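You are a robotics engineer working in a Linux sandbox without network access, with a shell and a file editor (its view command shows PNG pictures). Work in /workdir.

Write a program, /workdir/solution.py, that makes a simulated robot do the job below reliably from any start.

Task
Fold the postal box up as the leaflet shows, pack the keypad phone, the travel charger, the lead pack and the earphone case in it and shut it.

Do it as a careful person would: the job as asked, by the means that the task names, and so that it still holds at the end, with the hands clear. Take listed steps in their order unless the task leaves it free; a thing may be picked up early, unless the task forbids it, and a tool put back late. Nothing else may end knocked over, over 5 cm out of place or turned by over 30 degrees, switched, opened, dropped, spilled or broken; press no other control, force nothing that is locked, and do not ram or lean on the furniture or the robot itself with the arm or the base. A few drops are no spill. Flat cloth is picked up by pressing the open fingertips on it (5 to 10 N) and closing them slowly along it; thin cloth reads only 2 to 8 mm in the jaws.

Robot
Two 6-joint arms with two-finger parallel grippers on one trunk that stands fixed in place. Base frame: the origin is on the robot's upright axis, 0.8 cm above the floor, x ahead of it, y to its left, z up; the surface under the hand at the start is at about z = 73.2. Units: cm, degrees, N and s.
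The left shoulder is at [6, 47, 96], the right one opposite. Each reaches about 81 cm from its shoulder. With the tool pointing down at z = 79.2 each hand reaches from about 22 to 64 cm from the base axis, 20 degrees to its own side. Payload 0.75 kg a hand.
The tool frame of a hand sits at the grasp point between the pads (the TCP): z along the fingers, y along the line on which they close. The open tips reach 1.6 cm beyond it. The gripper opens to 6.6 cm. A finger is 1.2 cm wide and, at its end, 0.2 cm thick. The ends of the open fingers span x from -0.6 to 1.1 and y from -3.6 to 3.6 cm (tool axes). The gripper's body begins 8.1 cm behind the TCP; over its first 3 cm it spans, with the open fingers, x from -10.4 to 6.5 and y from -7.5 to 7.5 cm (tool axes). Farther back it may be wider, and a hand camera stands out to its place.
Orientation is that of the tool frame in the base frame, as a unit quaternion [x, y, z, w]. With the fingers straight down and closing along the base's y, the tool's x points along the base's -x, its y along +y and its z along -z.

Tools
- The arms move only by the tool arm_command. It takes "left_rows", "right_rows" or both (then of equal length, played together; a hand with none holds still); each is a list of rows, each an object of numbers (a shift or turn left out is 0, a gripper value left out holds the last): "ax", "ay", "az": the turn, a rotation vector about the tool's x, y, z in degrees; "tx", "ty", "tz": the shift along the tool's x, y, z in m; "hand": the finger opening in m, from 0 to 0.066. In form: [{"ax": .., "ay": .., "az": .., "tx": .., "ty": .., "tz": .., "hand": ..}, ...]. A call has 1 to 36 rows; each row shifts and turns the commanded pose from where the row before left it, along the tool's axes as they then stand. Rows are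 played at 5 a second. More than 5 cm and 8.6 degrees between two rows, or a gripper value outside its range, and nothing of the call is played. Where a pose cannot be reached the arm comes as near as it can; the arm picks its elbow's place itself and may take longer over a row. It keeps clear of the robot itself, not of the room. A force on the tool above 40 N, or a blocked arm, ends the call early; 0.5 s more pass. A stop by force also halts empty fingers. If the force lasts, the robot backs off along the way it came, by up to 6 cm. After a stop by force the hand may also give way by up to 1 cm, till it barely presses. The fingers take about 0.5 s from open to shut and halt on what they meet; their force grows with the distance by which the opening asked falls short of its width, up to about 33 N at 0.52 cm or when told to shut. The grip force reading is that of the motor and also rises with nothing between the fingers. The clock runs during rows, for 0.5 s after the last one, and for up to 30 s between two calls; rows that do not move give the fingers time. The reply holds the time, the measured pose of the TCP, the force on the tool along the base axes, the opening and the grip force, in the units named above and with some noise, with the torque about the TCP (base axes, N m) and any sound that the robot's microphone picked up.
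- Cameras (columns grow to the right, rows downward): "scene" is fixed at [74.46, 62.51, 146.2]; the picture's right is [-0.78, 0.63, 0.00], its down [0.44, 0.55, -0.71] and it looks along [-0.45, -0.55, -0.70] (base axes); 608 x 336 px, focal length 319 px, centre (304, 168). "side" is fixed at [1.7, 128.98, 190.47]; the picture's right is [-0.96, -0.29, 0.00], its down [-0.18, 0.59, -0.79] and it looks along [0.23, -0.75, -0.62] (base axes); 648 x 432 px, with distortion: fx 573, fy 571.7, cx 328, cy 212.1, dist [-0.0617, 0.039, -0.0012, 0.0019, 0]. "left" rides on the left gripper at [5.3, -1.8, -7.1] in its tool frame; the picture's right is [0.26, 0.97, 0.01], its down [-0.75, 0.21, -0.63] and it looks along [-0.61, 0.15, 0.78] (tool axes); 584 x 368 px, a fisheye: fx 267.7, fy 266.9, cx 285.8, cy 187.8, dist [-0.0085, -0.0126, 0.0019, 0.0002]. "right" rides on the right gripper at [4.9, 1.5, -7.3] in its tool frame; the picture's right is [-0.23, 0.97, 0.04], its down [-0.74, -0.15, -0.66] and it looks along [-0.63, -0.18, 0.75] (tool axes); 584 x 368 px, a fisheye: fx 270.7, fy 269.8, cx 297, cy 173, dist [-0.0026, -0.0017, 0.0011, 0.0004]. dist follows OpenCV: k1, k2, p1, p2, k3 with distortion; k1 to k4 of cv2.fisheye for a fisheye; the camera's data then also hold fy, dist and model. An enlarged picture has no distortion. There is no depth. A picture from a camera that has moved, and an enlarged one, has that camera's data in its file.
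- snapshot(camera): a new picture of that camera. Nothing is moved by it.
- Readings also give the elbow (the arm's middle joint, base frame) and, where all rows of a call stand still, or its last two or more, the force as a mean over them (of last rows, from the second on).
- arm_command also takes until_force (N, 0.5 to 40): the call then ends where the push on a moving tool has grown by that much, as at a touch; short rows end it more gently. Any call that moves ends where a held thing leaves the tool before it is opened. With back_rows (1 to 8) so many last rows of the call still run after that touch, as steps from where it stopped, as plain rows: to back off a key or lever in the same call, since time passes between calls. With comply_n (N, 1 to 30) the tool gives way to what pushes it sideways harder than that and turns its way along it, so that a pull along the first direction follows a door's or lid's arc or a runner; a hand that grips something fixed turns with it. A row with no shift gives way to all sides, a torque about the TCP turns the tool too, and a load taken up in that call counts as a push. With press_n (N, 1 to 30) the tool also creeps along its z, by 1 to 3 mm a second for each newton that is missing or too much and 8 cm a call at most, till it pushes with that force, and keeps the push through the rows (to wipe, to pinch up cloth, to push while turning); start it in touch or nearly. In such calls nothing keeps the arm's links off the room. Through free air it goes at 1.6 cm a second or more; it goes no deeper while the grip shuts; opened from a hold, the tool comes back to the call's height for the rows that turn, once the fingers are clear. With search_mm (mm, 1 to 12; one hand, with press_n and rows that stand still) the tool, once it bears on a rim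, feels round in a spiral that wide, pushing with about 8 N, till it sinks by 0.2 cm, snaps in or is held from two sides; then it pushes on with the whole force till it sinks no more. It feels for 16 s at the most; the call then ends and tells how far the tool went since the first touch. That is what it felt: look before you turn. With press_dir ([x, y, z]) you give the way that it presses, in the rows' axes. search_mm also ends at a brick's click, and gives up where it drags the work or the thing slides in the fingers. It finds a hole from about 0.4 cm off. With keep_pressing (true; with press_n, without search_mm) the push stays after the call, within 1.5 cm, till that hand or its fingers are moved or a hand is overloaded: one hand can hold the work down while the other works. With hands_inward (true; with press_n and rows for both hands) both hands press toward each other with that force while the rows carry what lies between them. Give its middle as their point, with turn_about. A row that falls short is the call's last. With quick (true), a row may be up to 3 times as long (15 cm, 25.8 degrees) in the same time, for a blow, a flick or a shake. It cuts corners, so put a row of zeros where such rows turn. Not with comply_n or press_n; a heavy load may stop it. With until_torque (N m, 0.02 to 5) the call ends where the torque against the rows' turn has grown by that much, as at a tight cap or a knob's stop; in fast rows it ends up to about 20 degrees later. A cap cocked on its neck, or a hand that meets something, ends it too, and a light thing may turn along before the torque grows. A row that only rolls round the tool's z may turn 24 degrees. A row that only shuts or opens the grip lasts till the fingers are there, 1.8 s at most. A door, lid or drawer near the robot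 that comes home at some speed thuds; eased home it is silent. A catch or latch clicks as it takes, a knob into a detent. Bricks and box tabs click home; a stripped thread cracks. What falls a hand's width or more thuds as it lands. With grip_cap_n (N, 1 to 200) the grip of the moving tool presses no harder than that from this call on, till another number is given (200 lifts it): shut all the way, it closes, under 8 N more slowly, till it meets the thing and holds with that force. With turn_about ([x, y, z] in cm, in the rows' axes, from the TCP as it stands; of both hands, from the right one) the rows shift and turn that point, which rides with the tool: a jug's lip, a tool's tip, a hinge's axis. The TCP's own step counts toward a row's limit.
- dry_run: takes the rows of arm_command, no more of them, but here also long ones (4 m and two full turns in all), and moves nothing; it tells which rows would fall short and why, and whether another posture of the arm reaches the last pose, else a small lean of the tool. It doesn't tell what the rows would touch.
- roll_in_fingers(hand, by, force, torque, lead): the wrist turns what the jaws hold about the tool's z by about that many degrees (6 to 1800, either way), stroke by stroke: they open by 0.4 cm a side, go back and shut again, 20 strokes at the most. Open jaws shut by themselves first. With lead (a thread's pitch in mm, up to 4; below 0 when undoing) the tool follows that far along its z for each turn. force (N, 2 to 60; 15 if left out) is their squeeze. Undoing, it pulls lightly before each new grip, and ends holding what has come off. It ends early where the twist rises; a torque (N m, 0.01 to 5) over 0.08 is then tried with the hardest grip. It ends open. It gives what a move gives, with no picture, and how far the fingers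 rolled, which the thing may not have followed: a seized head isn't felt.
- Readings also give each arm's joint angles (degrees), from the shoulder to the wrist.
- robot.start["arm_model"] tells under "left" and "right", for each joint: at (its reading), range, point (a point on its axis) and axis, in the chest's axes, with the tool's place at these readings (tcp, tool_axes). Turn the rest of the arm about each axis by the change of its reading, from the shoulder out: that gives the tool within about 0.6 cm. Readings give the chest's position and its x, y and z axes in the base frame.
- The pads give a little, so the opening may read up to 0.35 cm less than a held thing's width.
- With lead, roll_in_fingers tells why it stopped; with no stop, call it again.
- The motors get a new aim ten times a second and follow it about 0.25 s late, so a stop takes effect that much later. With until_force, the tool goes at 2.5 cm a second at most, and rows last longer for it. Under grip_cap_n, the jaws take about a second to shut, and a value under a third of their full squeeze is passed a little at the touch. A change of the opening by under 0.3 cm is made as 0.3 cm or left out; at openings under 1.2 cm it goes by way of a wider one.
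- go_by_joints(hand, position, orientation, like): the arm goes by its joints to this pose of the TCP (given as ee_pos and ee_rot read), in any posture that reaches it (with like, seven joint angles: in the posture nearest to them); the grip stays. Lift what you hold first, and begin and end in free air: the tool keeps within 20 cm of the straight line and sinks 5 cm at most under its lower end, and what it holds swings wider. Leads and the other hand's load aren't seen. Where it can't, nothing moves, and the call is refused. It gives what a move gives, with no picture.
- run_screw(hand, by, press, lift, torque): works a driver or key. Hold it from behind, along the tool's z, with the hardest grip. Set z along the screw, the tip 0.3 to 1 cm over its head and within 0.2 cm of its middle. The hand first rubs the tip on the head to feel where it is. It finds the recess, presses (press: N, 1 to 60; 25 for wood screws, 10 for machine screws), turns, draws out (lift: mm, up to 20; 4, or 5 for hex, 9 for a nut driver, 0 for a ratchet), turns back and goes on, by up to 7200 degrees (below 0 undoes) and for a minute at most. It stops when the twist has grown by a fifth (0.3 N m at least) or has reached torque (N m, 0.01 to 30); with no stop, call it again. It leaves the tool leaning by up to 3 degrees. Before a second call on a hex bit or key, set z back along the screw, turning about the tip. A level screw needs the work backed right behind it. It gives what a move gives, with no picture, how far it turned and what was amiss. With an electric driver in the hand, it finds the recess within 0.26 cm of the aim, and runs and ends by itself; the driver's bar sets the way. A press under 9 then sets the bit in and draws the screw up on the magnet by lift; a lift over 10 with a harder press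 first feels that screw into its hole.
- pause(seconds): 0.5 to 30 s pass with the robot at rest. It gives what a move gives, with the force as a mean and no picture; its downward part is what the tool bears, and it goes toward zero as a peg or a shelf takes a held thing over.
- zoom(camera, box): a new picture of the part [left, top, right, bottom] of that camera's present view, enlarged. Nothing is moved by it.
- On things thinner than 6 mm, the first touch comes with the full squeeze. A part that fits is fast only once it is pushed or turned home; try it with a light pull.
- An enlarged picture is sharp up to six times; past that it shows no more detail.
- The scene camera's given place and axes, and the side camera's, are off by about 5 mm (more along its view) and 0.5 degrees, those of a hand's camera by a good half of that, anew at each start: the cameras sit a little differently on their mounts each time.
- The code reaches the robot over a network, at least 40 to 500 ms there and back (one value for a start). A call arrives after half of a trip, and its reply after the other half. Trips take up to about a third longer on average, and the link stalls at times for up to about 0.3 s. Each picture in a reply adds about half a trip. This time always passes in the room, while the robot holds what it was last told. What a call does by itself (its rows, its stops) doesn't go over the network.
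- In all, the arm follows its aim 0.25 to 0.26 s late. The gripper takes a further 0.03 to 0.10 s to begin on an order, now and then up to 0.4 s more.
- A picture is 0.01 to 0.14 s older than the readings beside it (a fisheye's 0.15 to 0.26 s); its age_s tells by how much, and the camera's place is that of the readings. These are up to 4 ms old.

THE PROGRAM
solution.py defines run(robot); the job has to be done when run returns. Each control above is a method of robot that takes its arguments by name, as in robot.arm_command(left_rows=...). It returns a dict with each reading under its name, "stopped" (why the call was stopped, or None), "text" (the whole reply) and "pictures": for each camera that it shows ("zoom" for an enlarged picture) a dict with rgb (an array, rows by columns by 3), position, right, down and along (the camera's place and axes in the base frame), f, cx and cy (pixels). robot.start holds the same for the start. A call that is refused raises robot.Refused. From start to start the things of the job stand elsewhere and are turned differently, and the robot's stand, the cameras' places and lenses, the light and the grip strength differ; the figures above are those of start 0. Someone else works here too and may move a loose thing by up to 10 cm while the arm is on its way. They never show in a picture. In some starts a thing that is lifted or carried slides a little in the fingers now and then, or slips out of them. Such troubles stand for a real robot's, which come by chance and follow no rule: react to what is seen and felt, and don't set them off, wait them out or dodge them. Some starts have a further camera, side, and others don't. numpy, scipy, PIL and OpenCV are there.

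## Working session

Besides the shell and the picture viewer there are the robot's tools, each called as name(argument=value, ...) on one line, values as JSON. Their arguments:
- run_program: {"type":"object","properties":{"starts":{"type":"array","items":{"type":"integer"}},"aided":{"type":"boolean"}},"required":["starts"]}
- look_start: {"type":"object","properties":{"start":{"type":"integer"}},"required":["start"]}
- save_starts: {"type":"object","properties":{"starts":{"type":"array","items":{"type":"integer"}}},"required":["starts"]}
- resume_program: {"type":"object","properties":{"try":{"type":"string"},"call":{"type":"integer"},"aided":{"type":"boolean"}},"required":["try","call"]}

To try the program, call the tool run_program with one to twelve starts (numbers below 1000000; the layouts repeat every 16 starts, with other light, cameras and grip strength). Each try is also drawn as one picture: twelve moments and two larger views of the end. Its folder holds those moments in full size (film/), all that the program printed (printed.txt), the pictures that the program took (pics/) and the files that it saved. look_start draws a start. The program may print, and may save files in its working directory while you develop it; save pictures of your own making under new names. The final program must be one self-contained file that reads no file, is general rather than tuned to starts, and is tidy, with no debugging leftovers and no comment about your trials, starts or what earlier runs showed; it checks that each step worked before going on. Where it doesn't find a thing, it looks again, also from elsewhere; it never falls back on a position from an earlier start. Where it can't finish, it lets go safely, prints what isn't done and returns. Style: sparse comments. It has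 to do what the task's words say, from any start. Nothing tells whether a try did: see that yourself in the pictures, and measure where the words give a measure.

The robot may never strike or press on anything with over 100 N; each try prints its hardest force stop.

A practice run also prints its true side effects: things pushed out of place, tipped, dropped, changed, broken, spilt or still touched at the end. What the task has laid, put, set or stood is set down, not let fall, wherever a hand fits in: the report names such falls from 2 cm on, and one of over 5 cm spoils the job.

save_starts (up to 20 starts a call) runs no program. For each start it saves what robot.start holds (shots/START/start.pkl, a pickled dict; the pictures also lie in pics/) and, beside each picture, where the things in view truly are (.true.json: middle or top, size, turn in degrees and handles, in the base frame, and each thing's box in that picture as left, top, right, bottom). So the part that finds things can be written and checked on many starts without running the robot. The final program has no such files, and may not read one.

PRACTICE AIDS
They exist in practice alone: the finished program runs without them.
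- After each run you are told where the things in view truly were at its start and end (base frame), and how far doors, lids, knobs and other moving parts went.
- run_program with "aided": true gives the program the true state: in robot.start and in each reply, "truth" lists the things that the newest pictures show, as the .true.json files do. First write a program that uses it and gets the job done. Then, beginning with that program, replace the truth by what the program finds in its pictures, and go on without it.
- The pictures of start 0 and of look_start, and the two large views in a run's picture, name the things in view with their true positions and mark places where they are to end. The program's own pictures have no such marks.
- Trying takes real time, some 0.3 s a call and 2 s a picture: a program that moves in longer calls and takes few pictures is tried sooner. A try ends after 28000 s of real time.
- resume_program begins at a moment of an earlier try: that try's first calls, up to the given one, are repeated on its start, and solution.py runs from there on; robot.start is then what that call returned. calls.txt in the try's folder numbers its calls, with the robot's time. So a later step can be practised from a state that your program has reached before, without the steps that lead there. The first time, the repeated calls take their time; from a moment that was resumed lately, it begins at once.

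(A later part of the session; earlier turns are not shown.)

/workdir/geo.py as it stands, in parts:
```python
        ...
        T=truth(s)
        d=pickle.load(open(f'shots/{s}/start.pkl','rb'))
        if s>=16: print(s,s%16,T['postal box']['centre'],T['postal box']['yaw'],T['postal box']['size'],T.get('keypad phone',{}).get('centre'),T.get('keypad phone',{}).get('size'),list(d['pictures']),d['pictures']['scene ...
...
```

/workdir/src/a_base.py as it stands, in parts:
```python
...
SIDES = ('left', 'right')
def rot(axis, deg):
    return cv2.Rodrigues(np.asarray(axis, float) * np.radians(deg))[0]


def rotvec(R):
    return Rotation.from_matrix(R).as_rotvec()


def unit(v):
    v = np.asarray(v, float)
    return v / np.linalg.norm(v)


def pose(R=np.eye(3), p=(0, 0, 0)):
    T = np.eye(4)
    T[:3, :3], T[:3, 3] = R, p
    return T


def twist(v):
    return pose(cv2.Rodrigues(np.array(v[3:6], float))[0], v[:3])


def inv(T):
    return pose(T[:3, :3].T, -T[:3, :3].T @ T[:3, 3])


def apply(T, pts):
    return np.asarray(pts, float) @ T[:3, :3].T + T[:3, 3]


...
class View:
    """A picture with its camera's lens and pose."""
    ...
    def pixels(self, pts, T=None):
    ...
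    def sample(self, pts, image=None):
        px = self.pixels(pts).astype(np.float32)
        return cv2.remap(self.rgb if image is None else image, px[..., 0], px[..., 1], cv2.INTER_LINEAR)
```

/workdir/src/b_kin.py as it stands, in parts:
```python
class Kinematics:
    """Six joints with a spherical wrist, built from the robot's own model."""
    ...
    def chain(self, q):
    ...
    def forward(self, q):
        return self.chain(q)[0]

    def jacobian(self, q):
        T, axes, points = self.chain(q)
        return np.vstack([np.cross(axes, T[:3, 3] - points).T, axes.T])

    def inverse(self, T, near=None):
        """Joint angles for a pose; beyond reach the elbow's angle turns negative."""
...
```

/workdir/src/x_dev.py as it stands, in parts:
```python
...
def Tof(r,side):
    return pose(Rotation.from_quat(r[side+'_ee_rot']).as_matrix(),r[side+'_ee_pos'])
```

View /tmp/a.png

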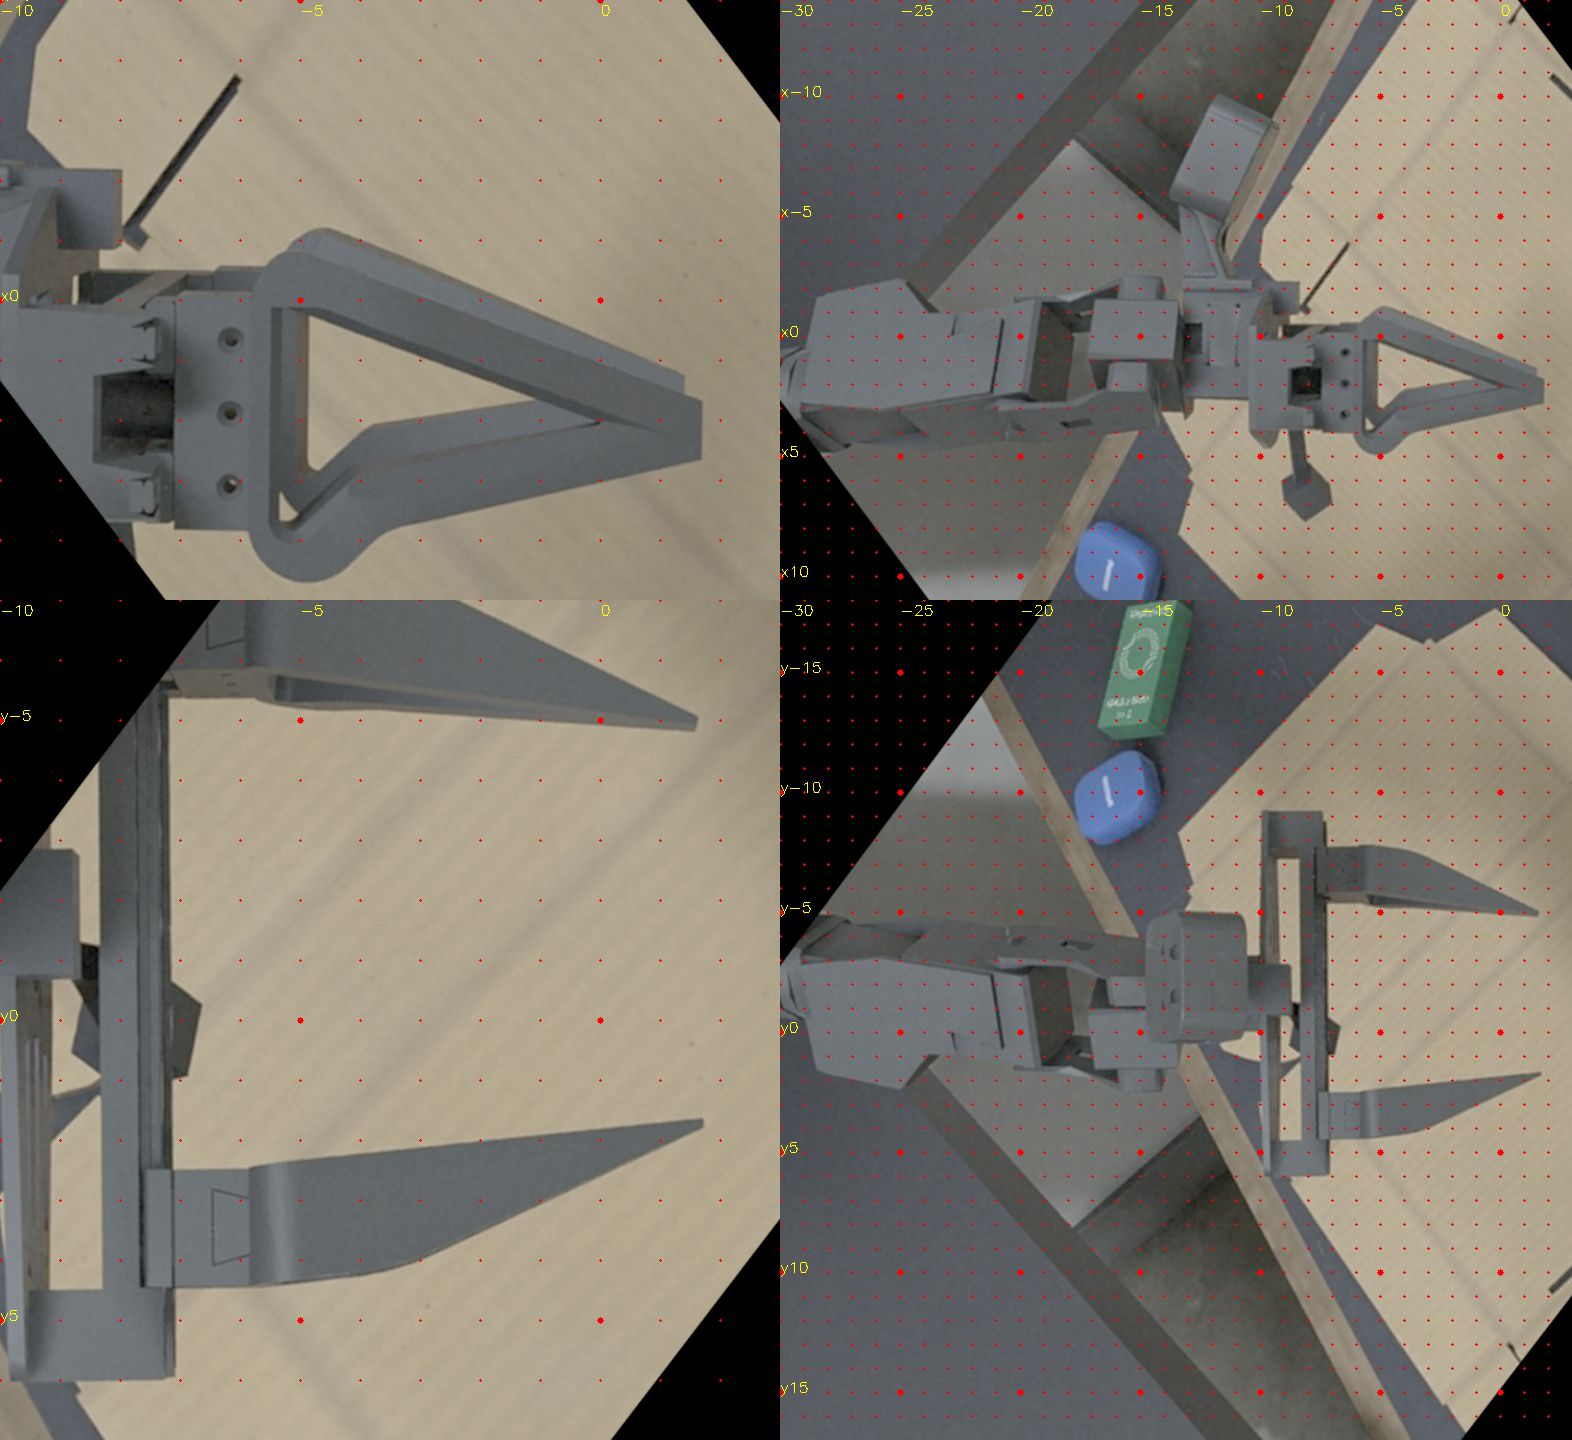

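```bash
cd /workdir; cat > src/c_box.py <<'E'

# The blank's die cut, flat: x across it, y from the front wall to the lid, z up from the card's middle.
HALF = 0.14
SIDE_X, WALL_Y, EAR_Y, RIM_Y, INNER_Y, WING_X, FLAP_Y = 11.14, 8.67, 8.32, 13.55, 14.25, 10.69, 29.86


def mirrored(points):
    return points + [(-x, y) for x, y in points[::-1]]


def die_cut():
    """Panels by name: parent, a point of the crease, the way the panel extends from it, outline."""
    cut = {
        'base': (None, (0, 0), Y, mirrored([(SIDE_X, -WALL_Y), (SIDE_X, WALL_Y)])),
        'front': ('base', (0, -WALL_Y), -Y, mirrored([(11.3, -RIM_Y), (11.3, -WALL_Y)])),
        'rim': ('front', (0, -RIM_Y), -Y, mirrored([(10.9, -INNER_Y), (10.9, -RIM_Y)])),
        'inner': ('rim', (0, -INNER_Y), -Y, mirrored([(10.57, -18.77), (10.9, -INNER_Y)])),
        'back': ('base', (0, WALL_Y), Y, mirrored([(SIDE_X, WALL_Y), (SIDE_X, RIM_Y)])),
        'lid': ('back', (0, RIM_Y), Y, mirrored([(WING_X, RIM_Y), (WING_X, FLAP_Y)])),
        'flap': ('lid', (0, FLAP_Y), Y, mirrored([(10.28, FLAP_Y), (9.04, 34.06)])),
    }
    for s, tag in ((1, '+'), (-1, '-')):
        half = {
            'side': ('base', (s * SIDE_X, 0), s * X,
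                     [(SIDE_X, -EAR_Y), (16.05, -EAR_Y), (16.05, EAR_Y), (SIDE_X, EAR_Y)]),
            'front ear': ('side' + tag, (0, -EAR_Y), -Y,
                          [(11.48, -14.16), (14.86, -14.16), (15.88, -12.14), (15.88, -EAR_Y), (11.48, -EAR_Y)]),
            'back ear': ('side' + tag, (0, EAR_Y), Y,
                         [(11.48, EAR_Y), (15.88, EAR_Y), (15.88, 12.14), (14.86, 14.14), (11.48, 14.14)]),
            'wing': ('lid', (s * WING_X, 0), s * X,
                     [(WING_X, 14.3), (11.5, 14.6), (12.4, 15.1), (13.2, 15.95), (14.1, 17.4), (14.82, 18.86),
                      (14.82, 27.77), (WING_X, 29.33)]),
            'tab': ('inner', (0, -18.77), -Y, [(4.62, -19.06), (7.72, -19.06), (7.88, -18.77), (4.46, -18.77)]),
        }
        for name, (parent, crease, way, outline) in half.items():
            cut[name + tag] = (parent, crease, way, [(s * x, y) for x, y in outline][::s])
    return {name: (parent, np.array([*crease, 0.0]), way, np.array(outline))
            for name, (parent, crease, way, outline) in cut.items()}


PANELS = die_cut()
SLOTS = [np.array([(x - 1.82, -8.07), (x - 1.82, -7.64), (x + 1.82, -7.64), (x + 1.82, -8.07)]) for x in (-6.17, 6.17)]


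def panel_poses(angles):
    poses = {None: np.eye(4)}
    for name, (parent, crease, way, _) in PANELS.items():
        R = rot((way[1], -way[0], 0), angles.get(name, 0.0))
        poses[name] = poses[parent] @ pose(R, crease - R @ crease)
    return poses


def outside_by(outline, pts):
    """How far points lie outside a convex anticlockwise outline (below zero: inside)."""
    along = np.roll(outline, -1, 0) - outline
    out = np.c_[along[:, 1], -along[:, 0]] / np.linalg.norm(along, axis=1)[:, None]
    return (pts[..., :2] @ out.T - (out * outline).sum(1)).max(-1)


def edge_samples(step=0.5):
    """Points on the panels' edges: panel, place, direction, whether it is a cut edge."""
    rows = []
    for name, outline in [(n, p[3]) for n, p in PANELS.items()] + [(None, slot) for slot in SLOTS]:
        for a, b in zip(outline, np.roll(outline, -1, 0)):
            way = unit([*(b - a), 0])
            n = int(round(np.linalg.norm(b - a) / step))
            for t in (np.arange(n) + 0.5) / max(n, 1):
                p = np.array([*(a + t * (b - a)), 0])
                beyond = p + np.outer([0.05, 0.45], np.cross(way, Z))
                covered = np.min([outside_by(v[3], beyond) for v in PANELS.values()], 0) < 0
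                if name is None or not covered.any():
                    rows.append((name or 'base', p, way, 'slot' if name is None else 'cut'))
                else:
                    rows.append((name, p, way, 'crease' if covered[0] else 'slit'))
    return tuple(np.array(column) for column in zip(*rows))


EDGES = edge_samples()


def block(xs, ys, zs):
    return np.array([(x, y, z) for x in xs for y in ys for z in zs], float)


def finger_shape(sign, opening):
    """Corners of a finger's convex hull in the tool frame."""
    cuts = [(1.65, -0.22, 0.78, 0.0, 0.17), (-3.0, -2.0, 1.85, 0.48, 2.25), (-4.8, -2.7, 2.8, 0.66, 2.7),
            (-7.2, -2.0, 2.0, 0.75, 2.75)]
    return np.vstack([block((x0, x1), sign * (opening / 2 + np.array([y0, y1])), [z]) for z, x0, x1, y0, y1 in cuts])

E
cat > /tmp/cal.py <<'E'
for f in ('a_base','b_kin','c_box','x_dev','x_m'): exec(open(f'src/{f}.py').read())
import json,sys
from scipy.spatial import cKDTree
def fmask(V,T,op,grow=14):
    m=np.zeros((V.h,V.w),np.uint8)
    for s in (1,-1):
        F=finger_shape(s,op)
        F=np.vstack([F[:-4]+t*(F[4:]-F[:-4]) for t in (0,.25,.5,.75,1)])
        cv2.fillConvexPoly(m,cv2.convexHull(V.pixels(apply(T,F)).astype(np.int32)),1)
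    m|=(V.rgb.max(-1)<4).astype(np.uint8)
    return cv2.dilate(m,cv2.getStructuringElement(cv2.MORPH_ELLIPSE,(2*grow+1,)*2))>0
def fit(V,T,op,B):
    bad=fmask(V,T,op)
    im=cv2.GaussianBlur(V.rgb.astype(np.float32),(0,0),0.8)
    F=im[...,0]-0.5*im[...,2]
    ch=(im[...,0]-im[...,2])/(im.sum(-1)+30)
    sel=EDGES[3]=='cut'
    P=EDGES[1][sel].copy();W=EDGES[2][sel];O=np.cross(W,Z)
    C=inv(B)@V.T
    for R in (45,35,25,15,8,4,3):
        P[:,2]=np.where(((C[:3,3]-P)*O).sum(1)>0,0.0,HALF)
        u=V.pixels(P,C);t=V.pixels(P+0.1*W,C)-u;t/=np.linalg.norm(t,axis=1)[:,None]
        n=np.c_[t[:,1],-t[:,0]];n*=np.sign(((V.pixels(P+0.1*O,C)-u)*n).sum(1))[:,None]
        s=np.arange(-R-4,R+4.1,0.5)
        q=u[:,None]+s[None,:,None]*n[:,None]
        co=[q[...,1],q[...,0]]
        f=map_coordinates(F,co,order=1);c=map_coordinates(ch,co,order=1);b=map_coordinates(bad.astype(float),co,order=1,cval=1)
        g=(f[:,6:-10]-f[:,10:-6])*(b[:,:-16]+b[:,16:]<0.1)*(c[:,:-16]>0.07)*(f[:,16:]<0.6*f[:,:-16])
        k=np.clip(g.argmax(1),1,g.shape[1]-2);i=np.arange(len(k))
        ok=(g[i,k]>12)&(g[i,k-1]>0)&(g[i,k+1]>0)
        d=s[k+8]+0.5*np.clip(0.5*(g[i,k-1]-g[i,k+1])/np.minimum(g[i,k-1]-2*g[i,k]+g[i,k+1],-1e-6),-1,1)
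        tgt=u+n*d[:,None]
        def res(x): return ((V.pixels(P[ok],C@twist(x))-tgt[ok])*n[ok]).sum(1)
        if ok.sum()<20: return None
        r=least_squares(res,np.zeros(6),loss='cauchy',f_scale=max(R/8,0.5),x_scale=[1,1,1,.05,.05,.05])
        C=C@twist(r.x)
    return B@C,(np.abs(r.fun)<1).sum(),np.median(np.abs(r.fun)),r.jac.T@r.jac,u,bad
if __name__=='__main__':
  out=[];ims=[]
  for d in sys.argv[1:]:
    L=pickle.load(open(d+'/log.pkl','rb'))
    b=json.load(open('boxposes.json'))[str(int(d.split('start')[1])%16)];B=pose(rot(Z,np.degrees(b[3])),b[:3])
    for n,k,r in L:
        if 'left_ee_pos' in r: last=r
        if n=='snapshot':
            s=k['camera'];V=View(r['pictures'][s]);T=Tof(last,s)
            o=fit(V,T,last[s+'_grip_width'],B)
            if o is None: continue
            C,cnt,med,H,u,bad=o
            E=inv(T)@C@inv(V.T)@T
            q=np.array(last[s+'_joint angles'])[[0,1,3,4,5,6]]
            if len(out)%3==0:print(s[0],cnt,round(med,2),q.round(0),(T@E)[:3,3]-T[:3,3],np.degrees(rotvec(E[:3,:3])).round(1),(inv(T)@V.T)[:3,3])
            out.append(dict(run=d,side=s,q=q,T=T,V=V.T,C=C,H=H,cnt=cnt,med=med,r={k:v for k,v in last.items() if k not in('pictures','text','truth')}))
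            im=V.rgb.copy();im[bad]//=2
            for p in u: cv2.circle(im,tuple(np.round(p).astype(int)),1,(0,255,0),-1)
            ims.append(im)
  pickle.dump(out,open('/tmp/cal.pkl','wb'))
  cv2.imwrite('/tmp/a.png',np.vstack([np.hstack(ims[i*21:i*21+21:7]) for i in range(2)])[...,::-1])
E
python3 /tmp/cal.py runs/006_start6 runs/006_start12
```

```text
r 82 0.12 [  62.   43.   65.  -50.   18. -100.] [ 0.68 -0.64  0.39] [-1.6  0.1  2.4] [ 4.86  1.36 -7.13]
r 51 0.09 [ 62.  43.  64. -50.  18. 124.] [ 0.42 -0.6  -0.19] [ 0.9 -1.1  2.5] [ 4.88  1.35 -7.12]
l 104 0.09 [  62.   28.   79.  -15.   45. -135.] [0.63 0.59 0.9 ] [ 0.  -2.6 -3.8] [ 4.53 -1.63 -6.98]
l 95 0.06 [ 51.  35.  65.   7.  48. -99.] [0.36 0.85 0.62] [ 1.1 -2.1 -3.9] [ 4.52 -1.63 -6.98]
l 181 0.1 [ 52.  35.  74. -35.  37. -89.] [0.35 1.02 0.25] [ 1.7 -1.4 -4.3] [ 4.52 -1.64 -6.98]
l 105 0.09 [ 46.  43.  61.   4.  63. 111.] [0.09 0.11 0.79] [-1.5  1.8 -3.4] [ 4.51 -1.63 -6.99]
l 151 0.09 [  44.   24.   88.    0.   43. -150.] [0.29 0.46 0.6 ] [-0.6 -1.9 -4. ] [ 4.51 -1.64 -6.99]
l 89 0.1 [  63.   32.   81.   -0.   38. -155.] [0.91 0.57 0.9 ] [-1.3 -2.7 -4.4] [ 4.52 -1.62 -7.  ]
l 131 0.08 [ 57.  34.  72.  16.  38. 133.] [0.35 0.54 0.83] [-1.4  0.7 -4.1] [ 4.51 -1.65 -6.98]
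r 85 0.08 [ 52.  27.  86.  22.  47. 168.] [0.3  0.15 0.62] [ 1.4 -0.3  1.9] [ 4.89  1.39 -7.15]
r 107 0.1 [  37.   30.   79.    4.   70. -158.] [ 0.11 -0.24  0.05] [ 2.  -1.2  1.9] [ 4.88  1.35 -7.12]
r 113 0.09 [54. 24. 88. 10. 45. 38.] [-0.18 -0.54  0.13] [-0.9  1.   2.3] [ 4.88  1.37 -7.15]
r 83 0.09 [  54.   29.   81.    5.   56. -153.] [ 0.09 -0.    0.17] [ 1.2 -0.9  2.1] [ 4.87  1.38 -7.13]
r 169 0.08 [ 55.  21.  97.  68.  21. 126.] [ 0.52 -0.24  0.73] [1.  0.9 2.5] [ 4.89  1.38 -7.13]
r 182 0.1 [  41.   14.  110.   19.   42. -100.] [ 0.42 -0.42  0.24] [-0.2 -1.5  2.4] [ 4.85  1.35 -7.15]
r 106 0.1 [ 63.  36.  72.  -1.  50. 131.] [-0.01 -0.26  0.25] [1.3 1.  2.3] [ 4.85  1.37 -7.14]
r 132 0.16 [36. 30. 82. 18. 42. 93.] [-0.02 -0.2   0.29] [0.4 1.6 2.4] [ 4.87  1.37 -7.12]
l 145 0.13 [  39.   42.   52.    1.   75. -163.] [-0.11  0.07 -0.04] [ 0.7 -0.6  0.9] [ 4.6  -0.84 -6.77]
l 144 0.11 [  47.   15.   96.    9.   60. -143.] [-0.08  0.03  0.  ] [ 0.8 -0.5  1.1] [ 4.58 -0.83 -6.75]
l 60 0.06 [41. 27. 82.  6. 38. 93.] [-0.32  0.    0.09] [ 0.6 -0.6  1.8] [ 4.59 -0.87 -6.79]
l 123 0.07 [ 35.  22. 100.  39.  41.  47.] [ 0.17 -0.27  0.  ] [-0.4 -0.1  1.3] [ 4.56 -0.81 -6.81]
l 113 0.11 [  62.   42.   49.    0.   78. -156.] [-0.01  0.03 -0.02] [ 0.9 -0.6  1.1] [ 4.58 -0.85 -6.79]
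l 198 0.1 [22. 33. 86. 73. 57. 54.] [ 0.11 -0.16 -0.27] [-0.7 -0.   1.1] [ 4.6  -0.82 -6.78]
l 85 0.11 [ 48.  35.  72.   0.  72. 138.] [0.14 0.04 0.09] [ 0.4 -0.9  1.1] [ 4.61 -0.83 -6.77]
r 130 0.1 [  44.   35.   78.  -12.   39. -116.] [ 0.55 -0.6   0.27] [-1.  -0.4 -0.2] [ 5.14  0.92 -7.01]
r 157 0.11 [ 75.  39.  87. -92.  40. -54.] [ 0.52 -0.43  0.62] [-1.   1.2 -0.5] [ 5.15  0.92 -7.01]
r 137 0.09 [ 57.  38.  58.  -1.  75. 161.] [ 0.23 -0.12  0.28] [ 0.5 -1.3 -0. ] [ 5.14  0.91 -7.02]
r 104 0.14 [  40.   29.   82.   26.   58. -140.] [ 0.69 -0.48  0.17] [-1.  -0.9 -0.1] [ 5.12  0.91 -7.  ]
r 147 0.09 [58. 32. 72. -9. 61.  3.] [-0.03 -1.06  0.04] [ 0.7  1.5 -0.1] [ 5.12  0.92 -7.05]
r 132 0.13 [ 42.  16.  99.  -2.  24. 105.] [-0.46 -0.23 -0.05] [ 1.3 -0.3 -0.3] [ 5.15  0.9  -7.02]
r 51 0.08 [ 38.  19. 105.  74.  46. 128.] [0.46 0.08 0.67] [ 0.8 -1.6 -0.2] [ 5.13  0.92 -7.02]
```

View /tmp/a.png

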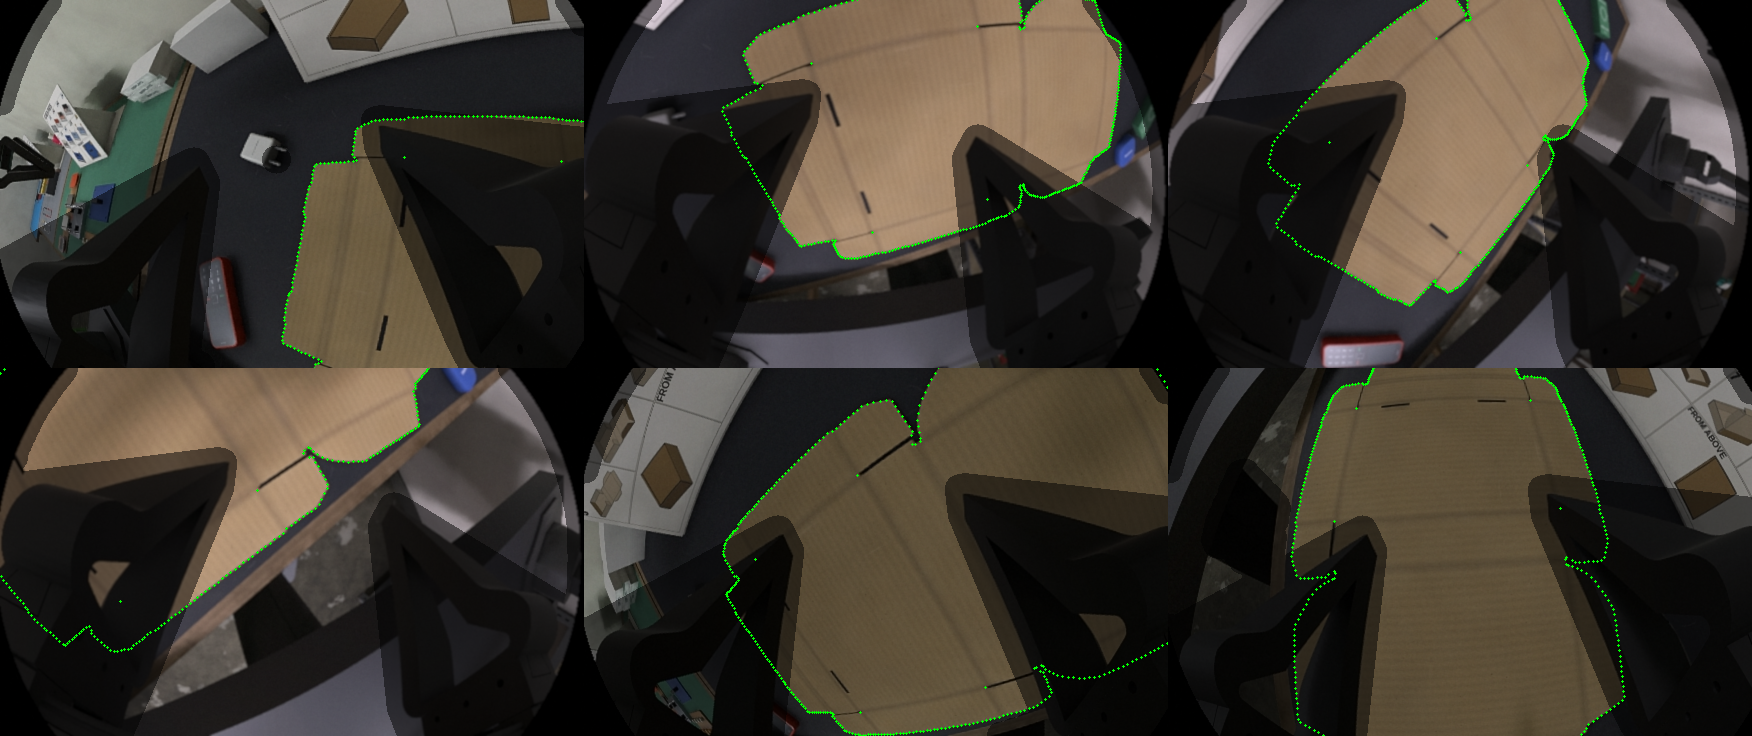

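```bash
cd /workdir; cat > /tmp/cal2.py <<'E'
for f in ('a_base','b_kin','c_box','x_dev','x_m'): exec(open(f'src/{f}.py').read())
O=pickle.load(open('/tmp/cal.pkl','rb'))
def grav(K,q):
    T,ax,pt=K.chain(q)
    ms=[(1,0.79,pt[1]+0.68*(pt[2]-pt[1])),(2,0.32,(pt[2]+pt[3])/2),(3,0.41,pt[3]+0.5*(pt[4]-pt[3])),(4,0.12,pt[4]+0.45*(pt[5]-pt[4])),(5,0.6,apply(T,[-1.0,0,-9]))]
    tau=np.zeros(6)
    for j,m,c in ms:
        for i in range(j+1): tau[i]+=ax[i]@np.cross(c-pt[i],[0,0,-9.81*m])/100
    return tau
for run in sorted({o['run'] for o in O}):
  st=pickle.load(open(run+'/log.pkl','rb'))[0][2]
  for s in SIDES:
    K=Kinematics(st,s)
    D=[o for o in O if o['run']==run and o['side']==s and o['cnt']>70]
    for o in D:
        o['q']=K.inverse(o['T'],o['q']);o['g']=grav(K,o['q']);o['L']=np.linalg.cholesky(np.linalg.inv(np.linalg.inv(o['H'])*0.4**2+np.diag([.02**2]*3+[.0005**2]*3))).T
    for mode in (0,1,2):
        def model(x,o):
            dq=x[:6].copy()
            if mode>=1: dq+=x[12:18]*o['g']
            if mode>=2: dq+=x[18:24]*np.tanh(o['g']/0.02)
            return K.forward(o['q']+dq)@twist(x[6:12])@inv(o['T'])@o['V']
        def res(x): return np.concatenate([o['L']@np.r_[(E:=inv(o['C'])@model(x,o))[:3,3],rotvec(E[:3,:3])] for o in D]+[x[:6]/3,x[6:9]/.3,x[9:12]/.005,x[12:]/2])
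        r=least_squares(res,np.zeros(24),loss='soft_l1',f_scale=2)
        e=np.array([apply(model(r.x,o)@inv(o['V']),o['T'][:3,3])-apply(o['C']@inv(o['V']),o['T'][:3,3]) for o in D])
        a=np.degrees([rotvec(model(r.x,o)[:3,:3]@o['C'][:3,:3].T) for o in D])
        print(run[-7:],s,mode,'chi',np.sqrt(np.mean(r.fun**2)).round(1),'pos',e.std(0),'ang',a.std(0),'dq',r.x[:6],'cam',r.x[6:9],np.degrees(r.x[9:12]),r.x[13:18] if mode else '',r.x[19:] if mode>1 else '')
    # servo
    A=[];Bq=[];G=[]
    for o in D:
        J=K.jacobian(o['q']);J[:3]/=100
        A.append(J.T@np.r_[o['r'][s+'_mean force'],o['r'][s+'_moment']]);Bq.append(K.inverse(o['r']['cmd'][s],o['q'])-o['q']);G.append(o['g'])
    A=np.array(A);Bq=np.array(Bq)
    print('  Nm/deg',[np.polyfit(Bq[:,j],A[:,j],1).round(2) for j in range(6)],'corr',np.array([np.corrcoef(Bq[:,j],A[:,j])[0,1] for j in range(6)]))
    print('  lag',np.percentile(Bq,10,axis=0),np.percentile(Bq,90,axis=0))
E
python3 /tmp/cal2.py
```

```text
start12 left 0 chi 1.4 pos [0.09 0.07 0.04] ang [0.09 0.27 0.07] dq [ 0.24  0.61 -0.86 -0.55  0.7  -0.61] cam [-0.18 -0.13 -0.15] [ 0.21 -0.21  0.01]  
start12 left 1 chi 1.3 pos [0.09 0.07 0.04] ang [0.09 0.27 0.07] dq [ 0.25  1.01 -0.86 -0.58  0.7  -0.58] cam [-0.19 -0.13 -0.21] [ 0.2  -0.2   0.01] [-0.04 -0.02 -0.32 -0.01  0.81] 
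start12 left 2 chi 1.3 pos [0.09 0.07 0.04] ang [0.09 0.27 0.07] dq [ 0.25  0.7  -0.59 -0.58  0.7  -0.58] cam [-0.19 -0.14 -0.22] [ 0.2  -0.2   0.01] [-0.04 -0.03 -0.23  0.01  0.52] [ 0.31 -0.26 -0.02 -0.01  0.01]
  Nm/deg [array([-0.78, -0.01]), array([0.35, 0.73]), array([-6.16, -0.6 ]), array([-0.05, -0.02]), array([-0.03,  1.06]), array([-0.21, -0.  ])] corr [-0.34  0.28 -0.87 -0.05 -0.   -0.83]
  lag [-0.32 -1.03 -0.88 -0.43 -0.22 -0.66] [0.34 0.44 0.3  0.33 0.3  0.55]
start12 right 0 chi 1.9 pos [0.1  0.08 0.06] ang [0.16 0.19 0.09] dq [-0.36  0.34 -0.35 -0.27  1.35 -0.3 ] cam [ 0.5  -0.06 -0.4 ] [ 0.34  0.14 -0.  ]  
start12 right 1 chi 1.7 pos [0.09 0.09 0.06] ang [0.15 0.16 0.09] dq [-0.36  0.9  -0.7  -0.26  1.4  -0.31] cam [ 0.51 -0.07 -0.5 ] [ 0.34  0.14 -0.  ] [-0.05  0.06 -0.22 -0.43  0.21] 
start12 right 2 chi 1.7 pos [0.09 0.09 0.06] ang [0.14 0.16 0.09] dq [-0.36  0.63 -0.48 -0.26  1.39 -0.32] cam [ 0.52 -0.07 -0.5 ] [ 0.34  0.14 -0.  ] [-0.05  0.07 -0.21 -0.61  0.82] [ 0.28 -0.22 -0.    0.05 -0.02]
  Nm/deg [array([-0.19, -0.28]), array([-0.96,  0.44]), array([-3.2 ,  1.32]), array([-0.1 ,  0.06]), array([-2.28, -0.5 ]), array([-0.19, -0.01])] corr [-0.09 -0.47 -0.48 -0.12 -0.37 -0.7 ]
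  lag [-0.35 -1.29 -0.29 -0.01 -0.62 -0.54] [0.32 0.28 0.72 0.85 0.06 0.46]
_start6 left 0 chi 2.7 pos [0.17 0.07 0.17] ang [0.21 0.37 0.12] dq [-0.86  0.24 -0.8   2.47  1.52  1.4 ] cam [ 0.2  -0.1  -0.58] [ 0.22 -0.   -0.01]  
_start6 left 1 chi 2.6 pos [0.17 0.08 0.17] ang [0.21 0.38 0.13] dq [-0.88  0.46 -0.7   2.51  1.55  1.37] cam [ 0.19 -0.1  -0.58] [ 0.23  0.01 -0.01] [-0.03 -0.03  0.21 -0.1  -1.16] 
_start6 left 2 chi 2.6 pos [0.17 0.08 0.17] ang [0.21 0.38 0.13] dq [-0.88  0.32 -0.48  2.52  1.55  1.37] cam [ 0.19 -0.1  -0.58] [ 0.23  0.   -0.01] [-0.03 -0.03  0.18 -0.1  -2.54] [ 0.14 -0.21  0.01  0.    0.05]
  Nm/deg [array([-1.  ,  0.08]), array([-0.22,  0.45]), array([-6.38, -1.32]), array([-0.08, -0.02]), array([-0.5 ,  0.79]), array([-0.27,  0.02])] corr [-0.38 -0.14 -0.78 -0.09 -0.07 -0.89]
  lag [-0.24 -0.96 -0.77 -0.63 -0.29 -0.8 ] [0.3  0.48 0.07 0.14 0.54 0.79]
_start6 right 0 chi 2.3 pos [0.14 0.09 0.11] ang [0.24 0.19 0.21] dq [-0.81 -0.28 -0.03  2.05  0.87  0.22] cam [ 0.23 -0.07  0.  ] [0.07 0.16 0.  ]  
_start6 right 1 chi 2.3 pos [0.15 0.09 0.11] ang [0.22 0.23 0.19] dq [-0.83 -0.38 -0.12  2.08  0.88  0.19] cam [ 0.22 -0.08  0.04] [0.07 0.18 0.  ] [ 0.    0.04  0.35 -0.12  1.7 ] 
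_start6 right 2 chi 2.3 pos [0.15 0.09 0.11] ang [0.23 0.23 0.19] dq [-0.83 -0.27 -0.08  2.08  0.88  0.19] cam [ 0.22 -0.08  0.04] [0.07 0.18 0.  ] [ 0.    0.04  0.34 -0.04  1.04] [-0.12 -0.04  0.   -0.02  0.02]
  Nm/deg [array([-0.31, -0.35]), array([-1.34,  0.15]), array([-2.47,  1.14]), array([-0.01,  0.04]), array([-1.92, -0.63]), array([-0.  , -0.01])] corr [-0.15 -0.58 -0.39 -0.02 -0.31 -0.02]
  lag [-0.37 -1.17 -0.17 -0.94 -0.77 -0.42] [ 0.31  0.32  0.82  0.6  -0.06  0.9 ]
```

```bash
cd /workdir; cat > /tmp/cal3.py <<'E'
exec(open('/tmp/cal2.py').read().split('for run in')[0])
blocks=[]
for run in sorted({o['run'] for o in O}):
  st=pickle.load(open(run+'/log.pkl','rb'))[0][2]
  for s in SIDES:
    K=Kinematics(st,s)
    D=[o for o in O if o['run']==run and o['side']==s and o['cnt']>70]
    F={};y=[]
    for o in D:
        q=K.inverse(o['T'],o['q']);g=grav(K,q);Lw=np.linalg.cholesky(np.linalg.inv(np.linalg.inv(o['H'])*0.4**2+np.diag([.02**2]*3+[.0005**2]*3))).T
        lag=K.inverse(o['r']['cmd'][s],q)-q
        def e(dq=0,c=np.zeros(6),b=np.zeros(6)):
            E=inv(o['C'])@pose(p=[42,0,75])@twist(b)@pose(p=[-42,0,-75])@K.forward(q+dq)@twist(c)@inv(o['T'])@o['V'];return Lw@np.r_[E[:3,3],rotvec(E[:3,:3])]
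        e0=e();y.append(-e0)
        for j in range(6):
            J=(e(np.eye(6)[j]*.01)-e0)/.01
            for n,v in dict(off=1,g=g[j],sg=np.tanh(g[j]/.02),lag=np.tanh(lag[j]/.2),q=q[j]/60,sin=np.sin(np.radians(q[j])),cos=np.cos(np.radians(q[j]))).items(): F.setdefault(f'{n}{j}',[]).append(J*v)
            sc=1 if j<3 else 1/57.3
            F.setdefault(f'cam{j}',[]).append((e(c=np.eye(6)[j]*.01*sc)-e0)/.01)
            F.setdefault(f'base{j}',[]).append((e(b=np.eye(6)[j]*.01*sc)-e0)/.01)
    blocks.append(({k:np.concatenate(v) for k,v in F.items()},np.concatenate(y)))
def fit(ks):
    c=[];xs=[]
    for F,y in blocks:
        A=np.array([F[k] for k in ks]).T;w=np.ones(len(y))
        for _ in range(5):
            x=np.linalg.solve(A.T@(A*w[:,None])+np.eye(len(ks))*.5,A.T@(y*w));r=A@x-y;w=1/np.sqrt(1+r*r/4)
        c.append(np.sqrt(np.mean(8*(np.sqrt(1+r*r/4)-1))));xs.append(x)
    return np.array(c),np.array(xs)
ks=[f'{n}{j}' for n in('off','cam') for j in range(6)]
print(fit(ks)[0])
for it in range(7):
    R=sorted((fit(ks+[k])[0].mean(),k) for k in blocks[0][0] if k not in ks)
    ks.append(R[0][1]);c,x=fit(ks);print([(k,round(float(v),2)) for v,k in R[:3]],c,x[:,-1])
print(ks);print(x)
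E
python3 /tmp/cal3.py
```

```text
[1.33 1.62 2.24 2.01]
[('base5', 1.52), ('base3', 1.53), ('base0', 1.57)] [1.32 1.21 1.87 1.66] [ 0.06  0.43 -0.55  0.46]
[('base0', 1.28), ('base1', 1.28), ('base3', 1.29)] [0.97 0.94 1.83 1.38] [ 0.42  0.31  0.24 -0.42]
[('base4', 1.1), ('base3', 1.11), ('base2', 1.25)] [0.94 0.87 1.3  1.28] [-0.09 -0.14  0.55  0.22]
[('base3', 0.94), ('base2', 0.95), ('sin0', 1.04)] [0.94 0.87 0.97 0.97] [-0.03 -0.01 -0.35  0.28]
[('base2', 0.91), ('cos3', 0.92), ('q3', 0.93)] [0.94 0.85 0.89 0.97] [-0.01  0.19 -0.42 -0.  ]
[('sg5', 0.9), ('sin0', 0.9), ('q0', 0.9)] [0.93 0.84 0.89 0.96] [0.03 0.02 0.02 0.03]
[('sin0', 0.9), ('q0', 0.9), ('cos0', 0.9)] [0.93 0.84 0.87 0.95] [-0.02 -0.03 -0.14 -0.09]
['off0', 'off1', 'off2', 'off3', 'off4', 'off5', 'cam0', 'cam1', 'cam2', 'cam3', 'cam4', 'cam5', 'base5', 'base0', 'base4', 'base3', 'base2', 'sg5', 'sin0']
[[ 0.59  0.19 -0.26 -0.5   0.62 -0.34 -0.21 -0.14 -0.18  0.17 -0.17  0.34  0.39  0.48 -0.06  0.01 -0.05  0.03 -0.02]
 [-0.17  0.27  0.   -0.16  1.32  0.02  0.5  -0.14 -0.41  0.22  0.11  0.02  0.26  0.37 -0.21  0.07  0.16  0.02 -0.03]
 [-0.58 -0.4  -0.43  2.24  1.53  0.82  0.18 -0.09 -0.65  0.35 -0.03 -0.82 -0.11  0.16  0.67 -0.08 -0.43  0.02 -0.14]
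 [-0.95 -0.   -0.44  1.96  0.94  0.17  0.28 -0.07 -0.06  0.    0.08  0.17  0.38 -0.26  0.18  0.23 -0.05  0.03 -0.09]]
```

```bash
cd /workdir; cat > /tmp/cal4.py <<'E'
exec(open('/tmp/cal2.py').read().split('for run in')[0])
import sys
for run in sys.argv[1:]:
  L=pickle.load(open(run+'/log.pkl','rb'));st=L[0][2]
  for s in SIDES:
    K=Kinematics(st,s);prev=K.inverse(Tof(st,s));R=[]
    for n,k,r in L:
        if n=='arm_command' and s+'_rows' in k and 'cmd' in r:
            c=K.inverse(r['cmd'][s]);q=K.inverse(Tof(r,s),c)
            R.append((c-prev,c-q,grav(K,q),q));prev=c
    R=np.array(R)
    print(run,s)
    for j in range(6):
        k=np.abs(R[:,0,j])>3;d=np.sign(R[k,0,j]);g=R[k,2,j]
        print('   j',j,'up %.2f+-%.2f'%(R[k,1,j][d>0].mean(),R[k,1,j][d>0].std()),'dn %.2f+-%.2f'%(R[k,1,j][d<0].mean(),R[k,1,j][d<0].std()),end=';')
    print()
    if s=='left':
      for j in (1,2): print(R[:14,[0,1,2],j].T)
E
python3 /tmp/cal4.py runs/006_*
```

```text
runs/006_start12 left
   j 0 up 0.26+-0.10 dn -0.17+-0.23;   j 1 up 0.34+-0.14 dn -0.88+-0.22;   j 2 up 0.12+-0.20 dn -0.65+-0.22;   j 3 up -0.14+-0.29 dn -0.19+-0.57;   j 4 up 0.14+-0.24 dn -0.10+-0.21;   j 5 up 0.28+-0.30 dn -0.25+-0.42;
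[[-25.31  35.3    5.01  14.81 -25.78  18.22 -21.13  10.36  11.17  -9.68   4.59  12.31 -21.84   8.77]
 [ -0.63   0.31   0.28   0.44  -1.05   0.16  -0.67   0.69   0.35  -1.09   0.22   0.31  -0.98   0.44]
 [  3.44   6.64   7.34   8.29   6.11   8.06   5.89   6.89   7.97   7.33   7.44   8.28   6.46   7.21]]
[[ 43.65 -25.94 -11.76 -26.93  55.31 -41.9   31.66 -18.7   -4.21   8.4   -5.85 -15.36  39.61 -16.65]
 [  0.05  -0.4   -0.55  -0.88   0.33  -0.35   0.15  -1.1   -0.57   0.09  -0.75  -0.65   0.3   -0.79]
 [  3.51   3.33   3.6    3.5    3.2    3.76   3.29   3.49   3.65   3.65   3.5    3.48   3.21   3.35]]
runs/006_start12 right
   j 0 up 0.27+-0.09 dn -0.29+-0.11;   j 1 up 0.12+-0.27 dn -1.00+-0.29;   j 2 up 0.47+-0.25 dn -0.01+-0.47;   j 3 up 0.58+-0.41 dn 0.14+-0.44;   j 4 up -0.33+-0.40 dn -0.25+-0.32;   j 5 up 0.25+-0.26 dn -0.47+-0.35;
runs/006_start6 left
   j 0 up 0.24+-0.09 dn -0.07+-0.21;   j 1 up 0.35+-0.14 dn -0.83+-0.21;   j 2 up -0.05+-0.21 dn -0.56+-0.25;   j 3 up -0.30+-0.35 dn -0.23+-0.53;   j 4 up 0.27+-0.25 dn 0.01+-0.24;   j 5 up 0.50+-0.26 dn -0.23+-0.42;
[[-27.5   35.27   5.01  14.83 -25.81  18.24 -21.13  10.37  11.16  -9.69   4.6   12.29 -21.83   8.77]
 [ -0.71   0.61   0.36   0.48  -0.73   0.38  -0.71   0.37   0.18  -1.08   0.27   0.13  -0.88   0.29]
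 [  3.45   6.61   7.33   8.29   6.08   8.04   5.89   6.92   7.98   7.33   7.45   8.3    6.44   7.23]]
[[ 45.02 -25.91 -11.77 -26.97  55.35 -41.93  31.68 -18.7   -4.21   8.43  -5.88 -15.32  39.6  -16.64]
 [ -0.22  -0.72  -0.47  -0.91   0.07  -0.69  -0.17  -0.45  -0.35   0.09  -0.77  -0.15  -0.08  -0.5 ]
 [  3.5    3.33   3.61   3.5    3.21   3.76   3.28   3.49   3.66   3.65   3.51   3.49   3.2    3.35]]
runs/006_start6 right
   j 0 up 0.22+-0.13 dn -0.19+-0.25;   j 1 up 0.18+-0.23 dn -0.91+-0.25;   j 2 up 0.47+-0.31 dn 0.07+-0.43;   j 3 up 0.26+-0.47 dn -0.44+-0.43;   j 4 up -0.36+-0.36 dn -0.39+-0.32;   j 5 up 0.61+-0.55 dn 0.09+-0.54;
```

```bash
cd /workdir; cat > /tmp/r.py <<'E'
for f in ('a_base','b_kin','c_box','x_dev','x_m'): exec(open(f'src/{f}.py').read())
import json
bp=json.load(open('boxposes.json'))
S=4
def top(s,cam,z):
    V=View(pickle.load(open(f'shots/{s}/start.pkl','rb'))['pictures'][cam])
    xs=np.arange(95,-5,-1/S);ys=np.arange(65,-65,-1/S)
    G=np.stack(np.meshgrid(xs,ys,indexing='ij')+(np.full((len(xs),len(ys)),z),),-1)
    im=((V.sample(G)/255.)**0.6*255).astype(np.uint8)
    for x in range(0,95,10):
        cv2.putText(im,str(x),(0,(95-x)*S),0,0.4,(255,255,0))
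        for y in range(-60,65,10): cv2.circle(im,((65-y)*S,(95-x)*S),2 if y==0 else 1,(255,0,0),-1)
    cv2.putText(im,f'{s} {cam} z{z:.0f}',(200,15),0,0.5,(255,255,0))
    return im
ims=[top(0,'scene',83.3),top(4,'scene',83.3),top(4,'side',83.3)]+[top(s,c,bp[str(s)][2]) for s,c in ((18,'scene'),(4,'scene'),(9,'scene'),(12,'scene'),(5,'scene'),(14,'scene'))]
cv2.imwrite('/tmp/a.png',np.vstack([np.hstack(ims[i*3:i*3+3]) for i in range(3)])[...,::-1])
E
python3 /tmp/r.py
```

```text
(no output)
```

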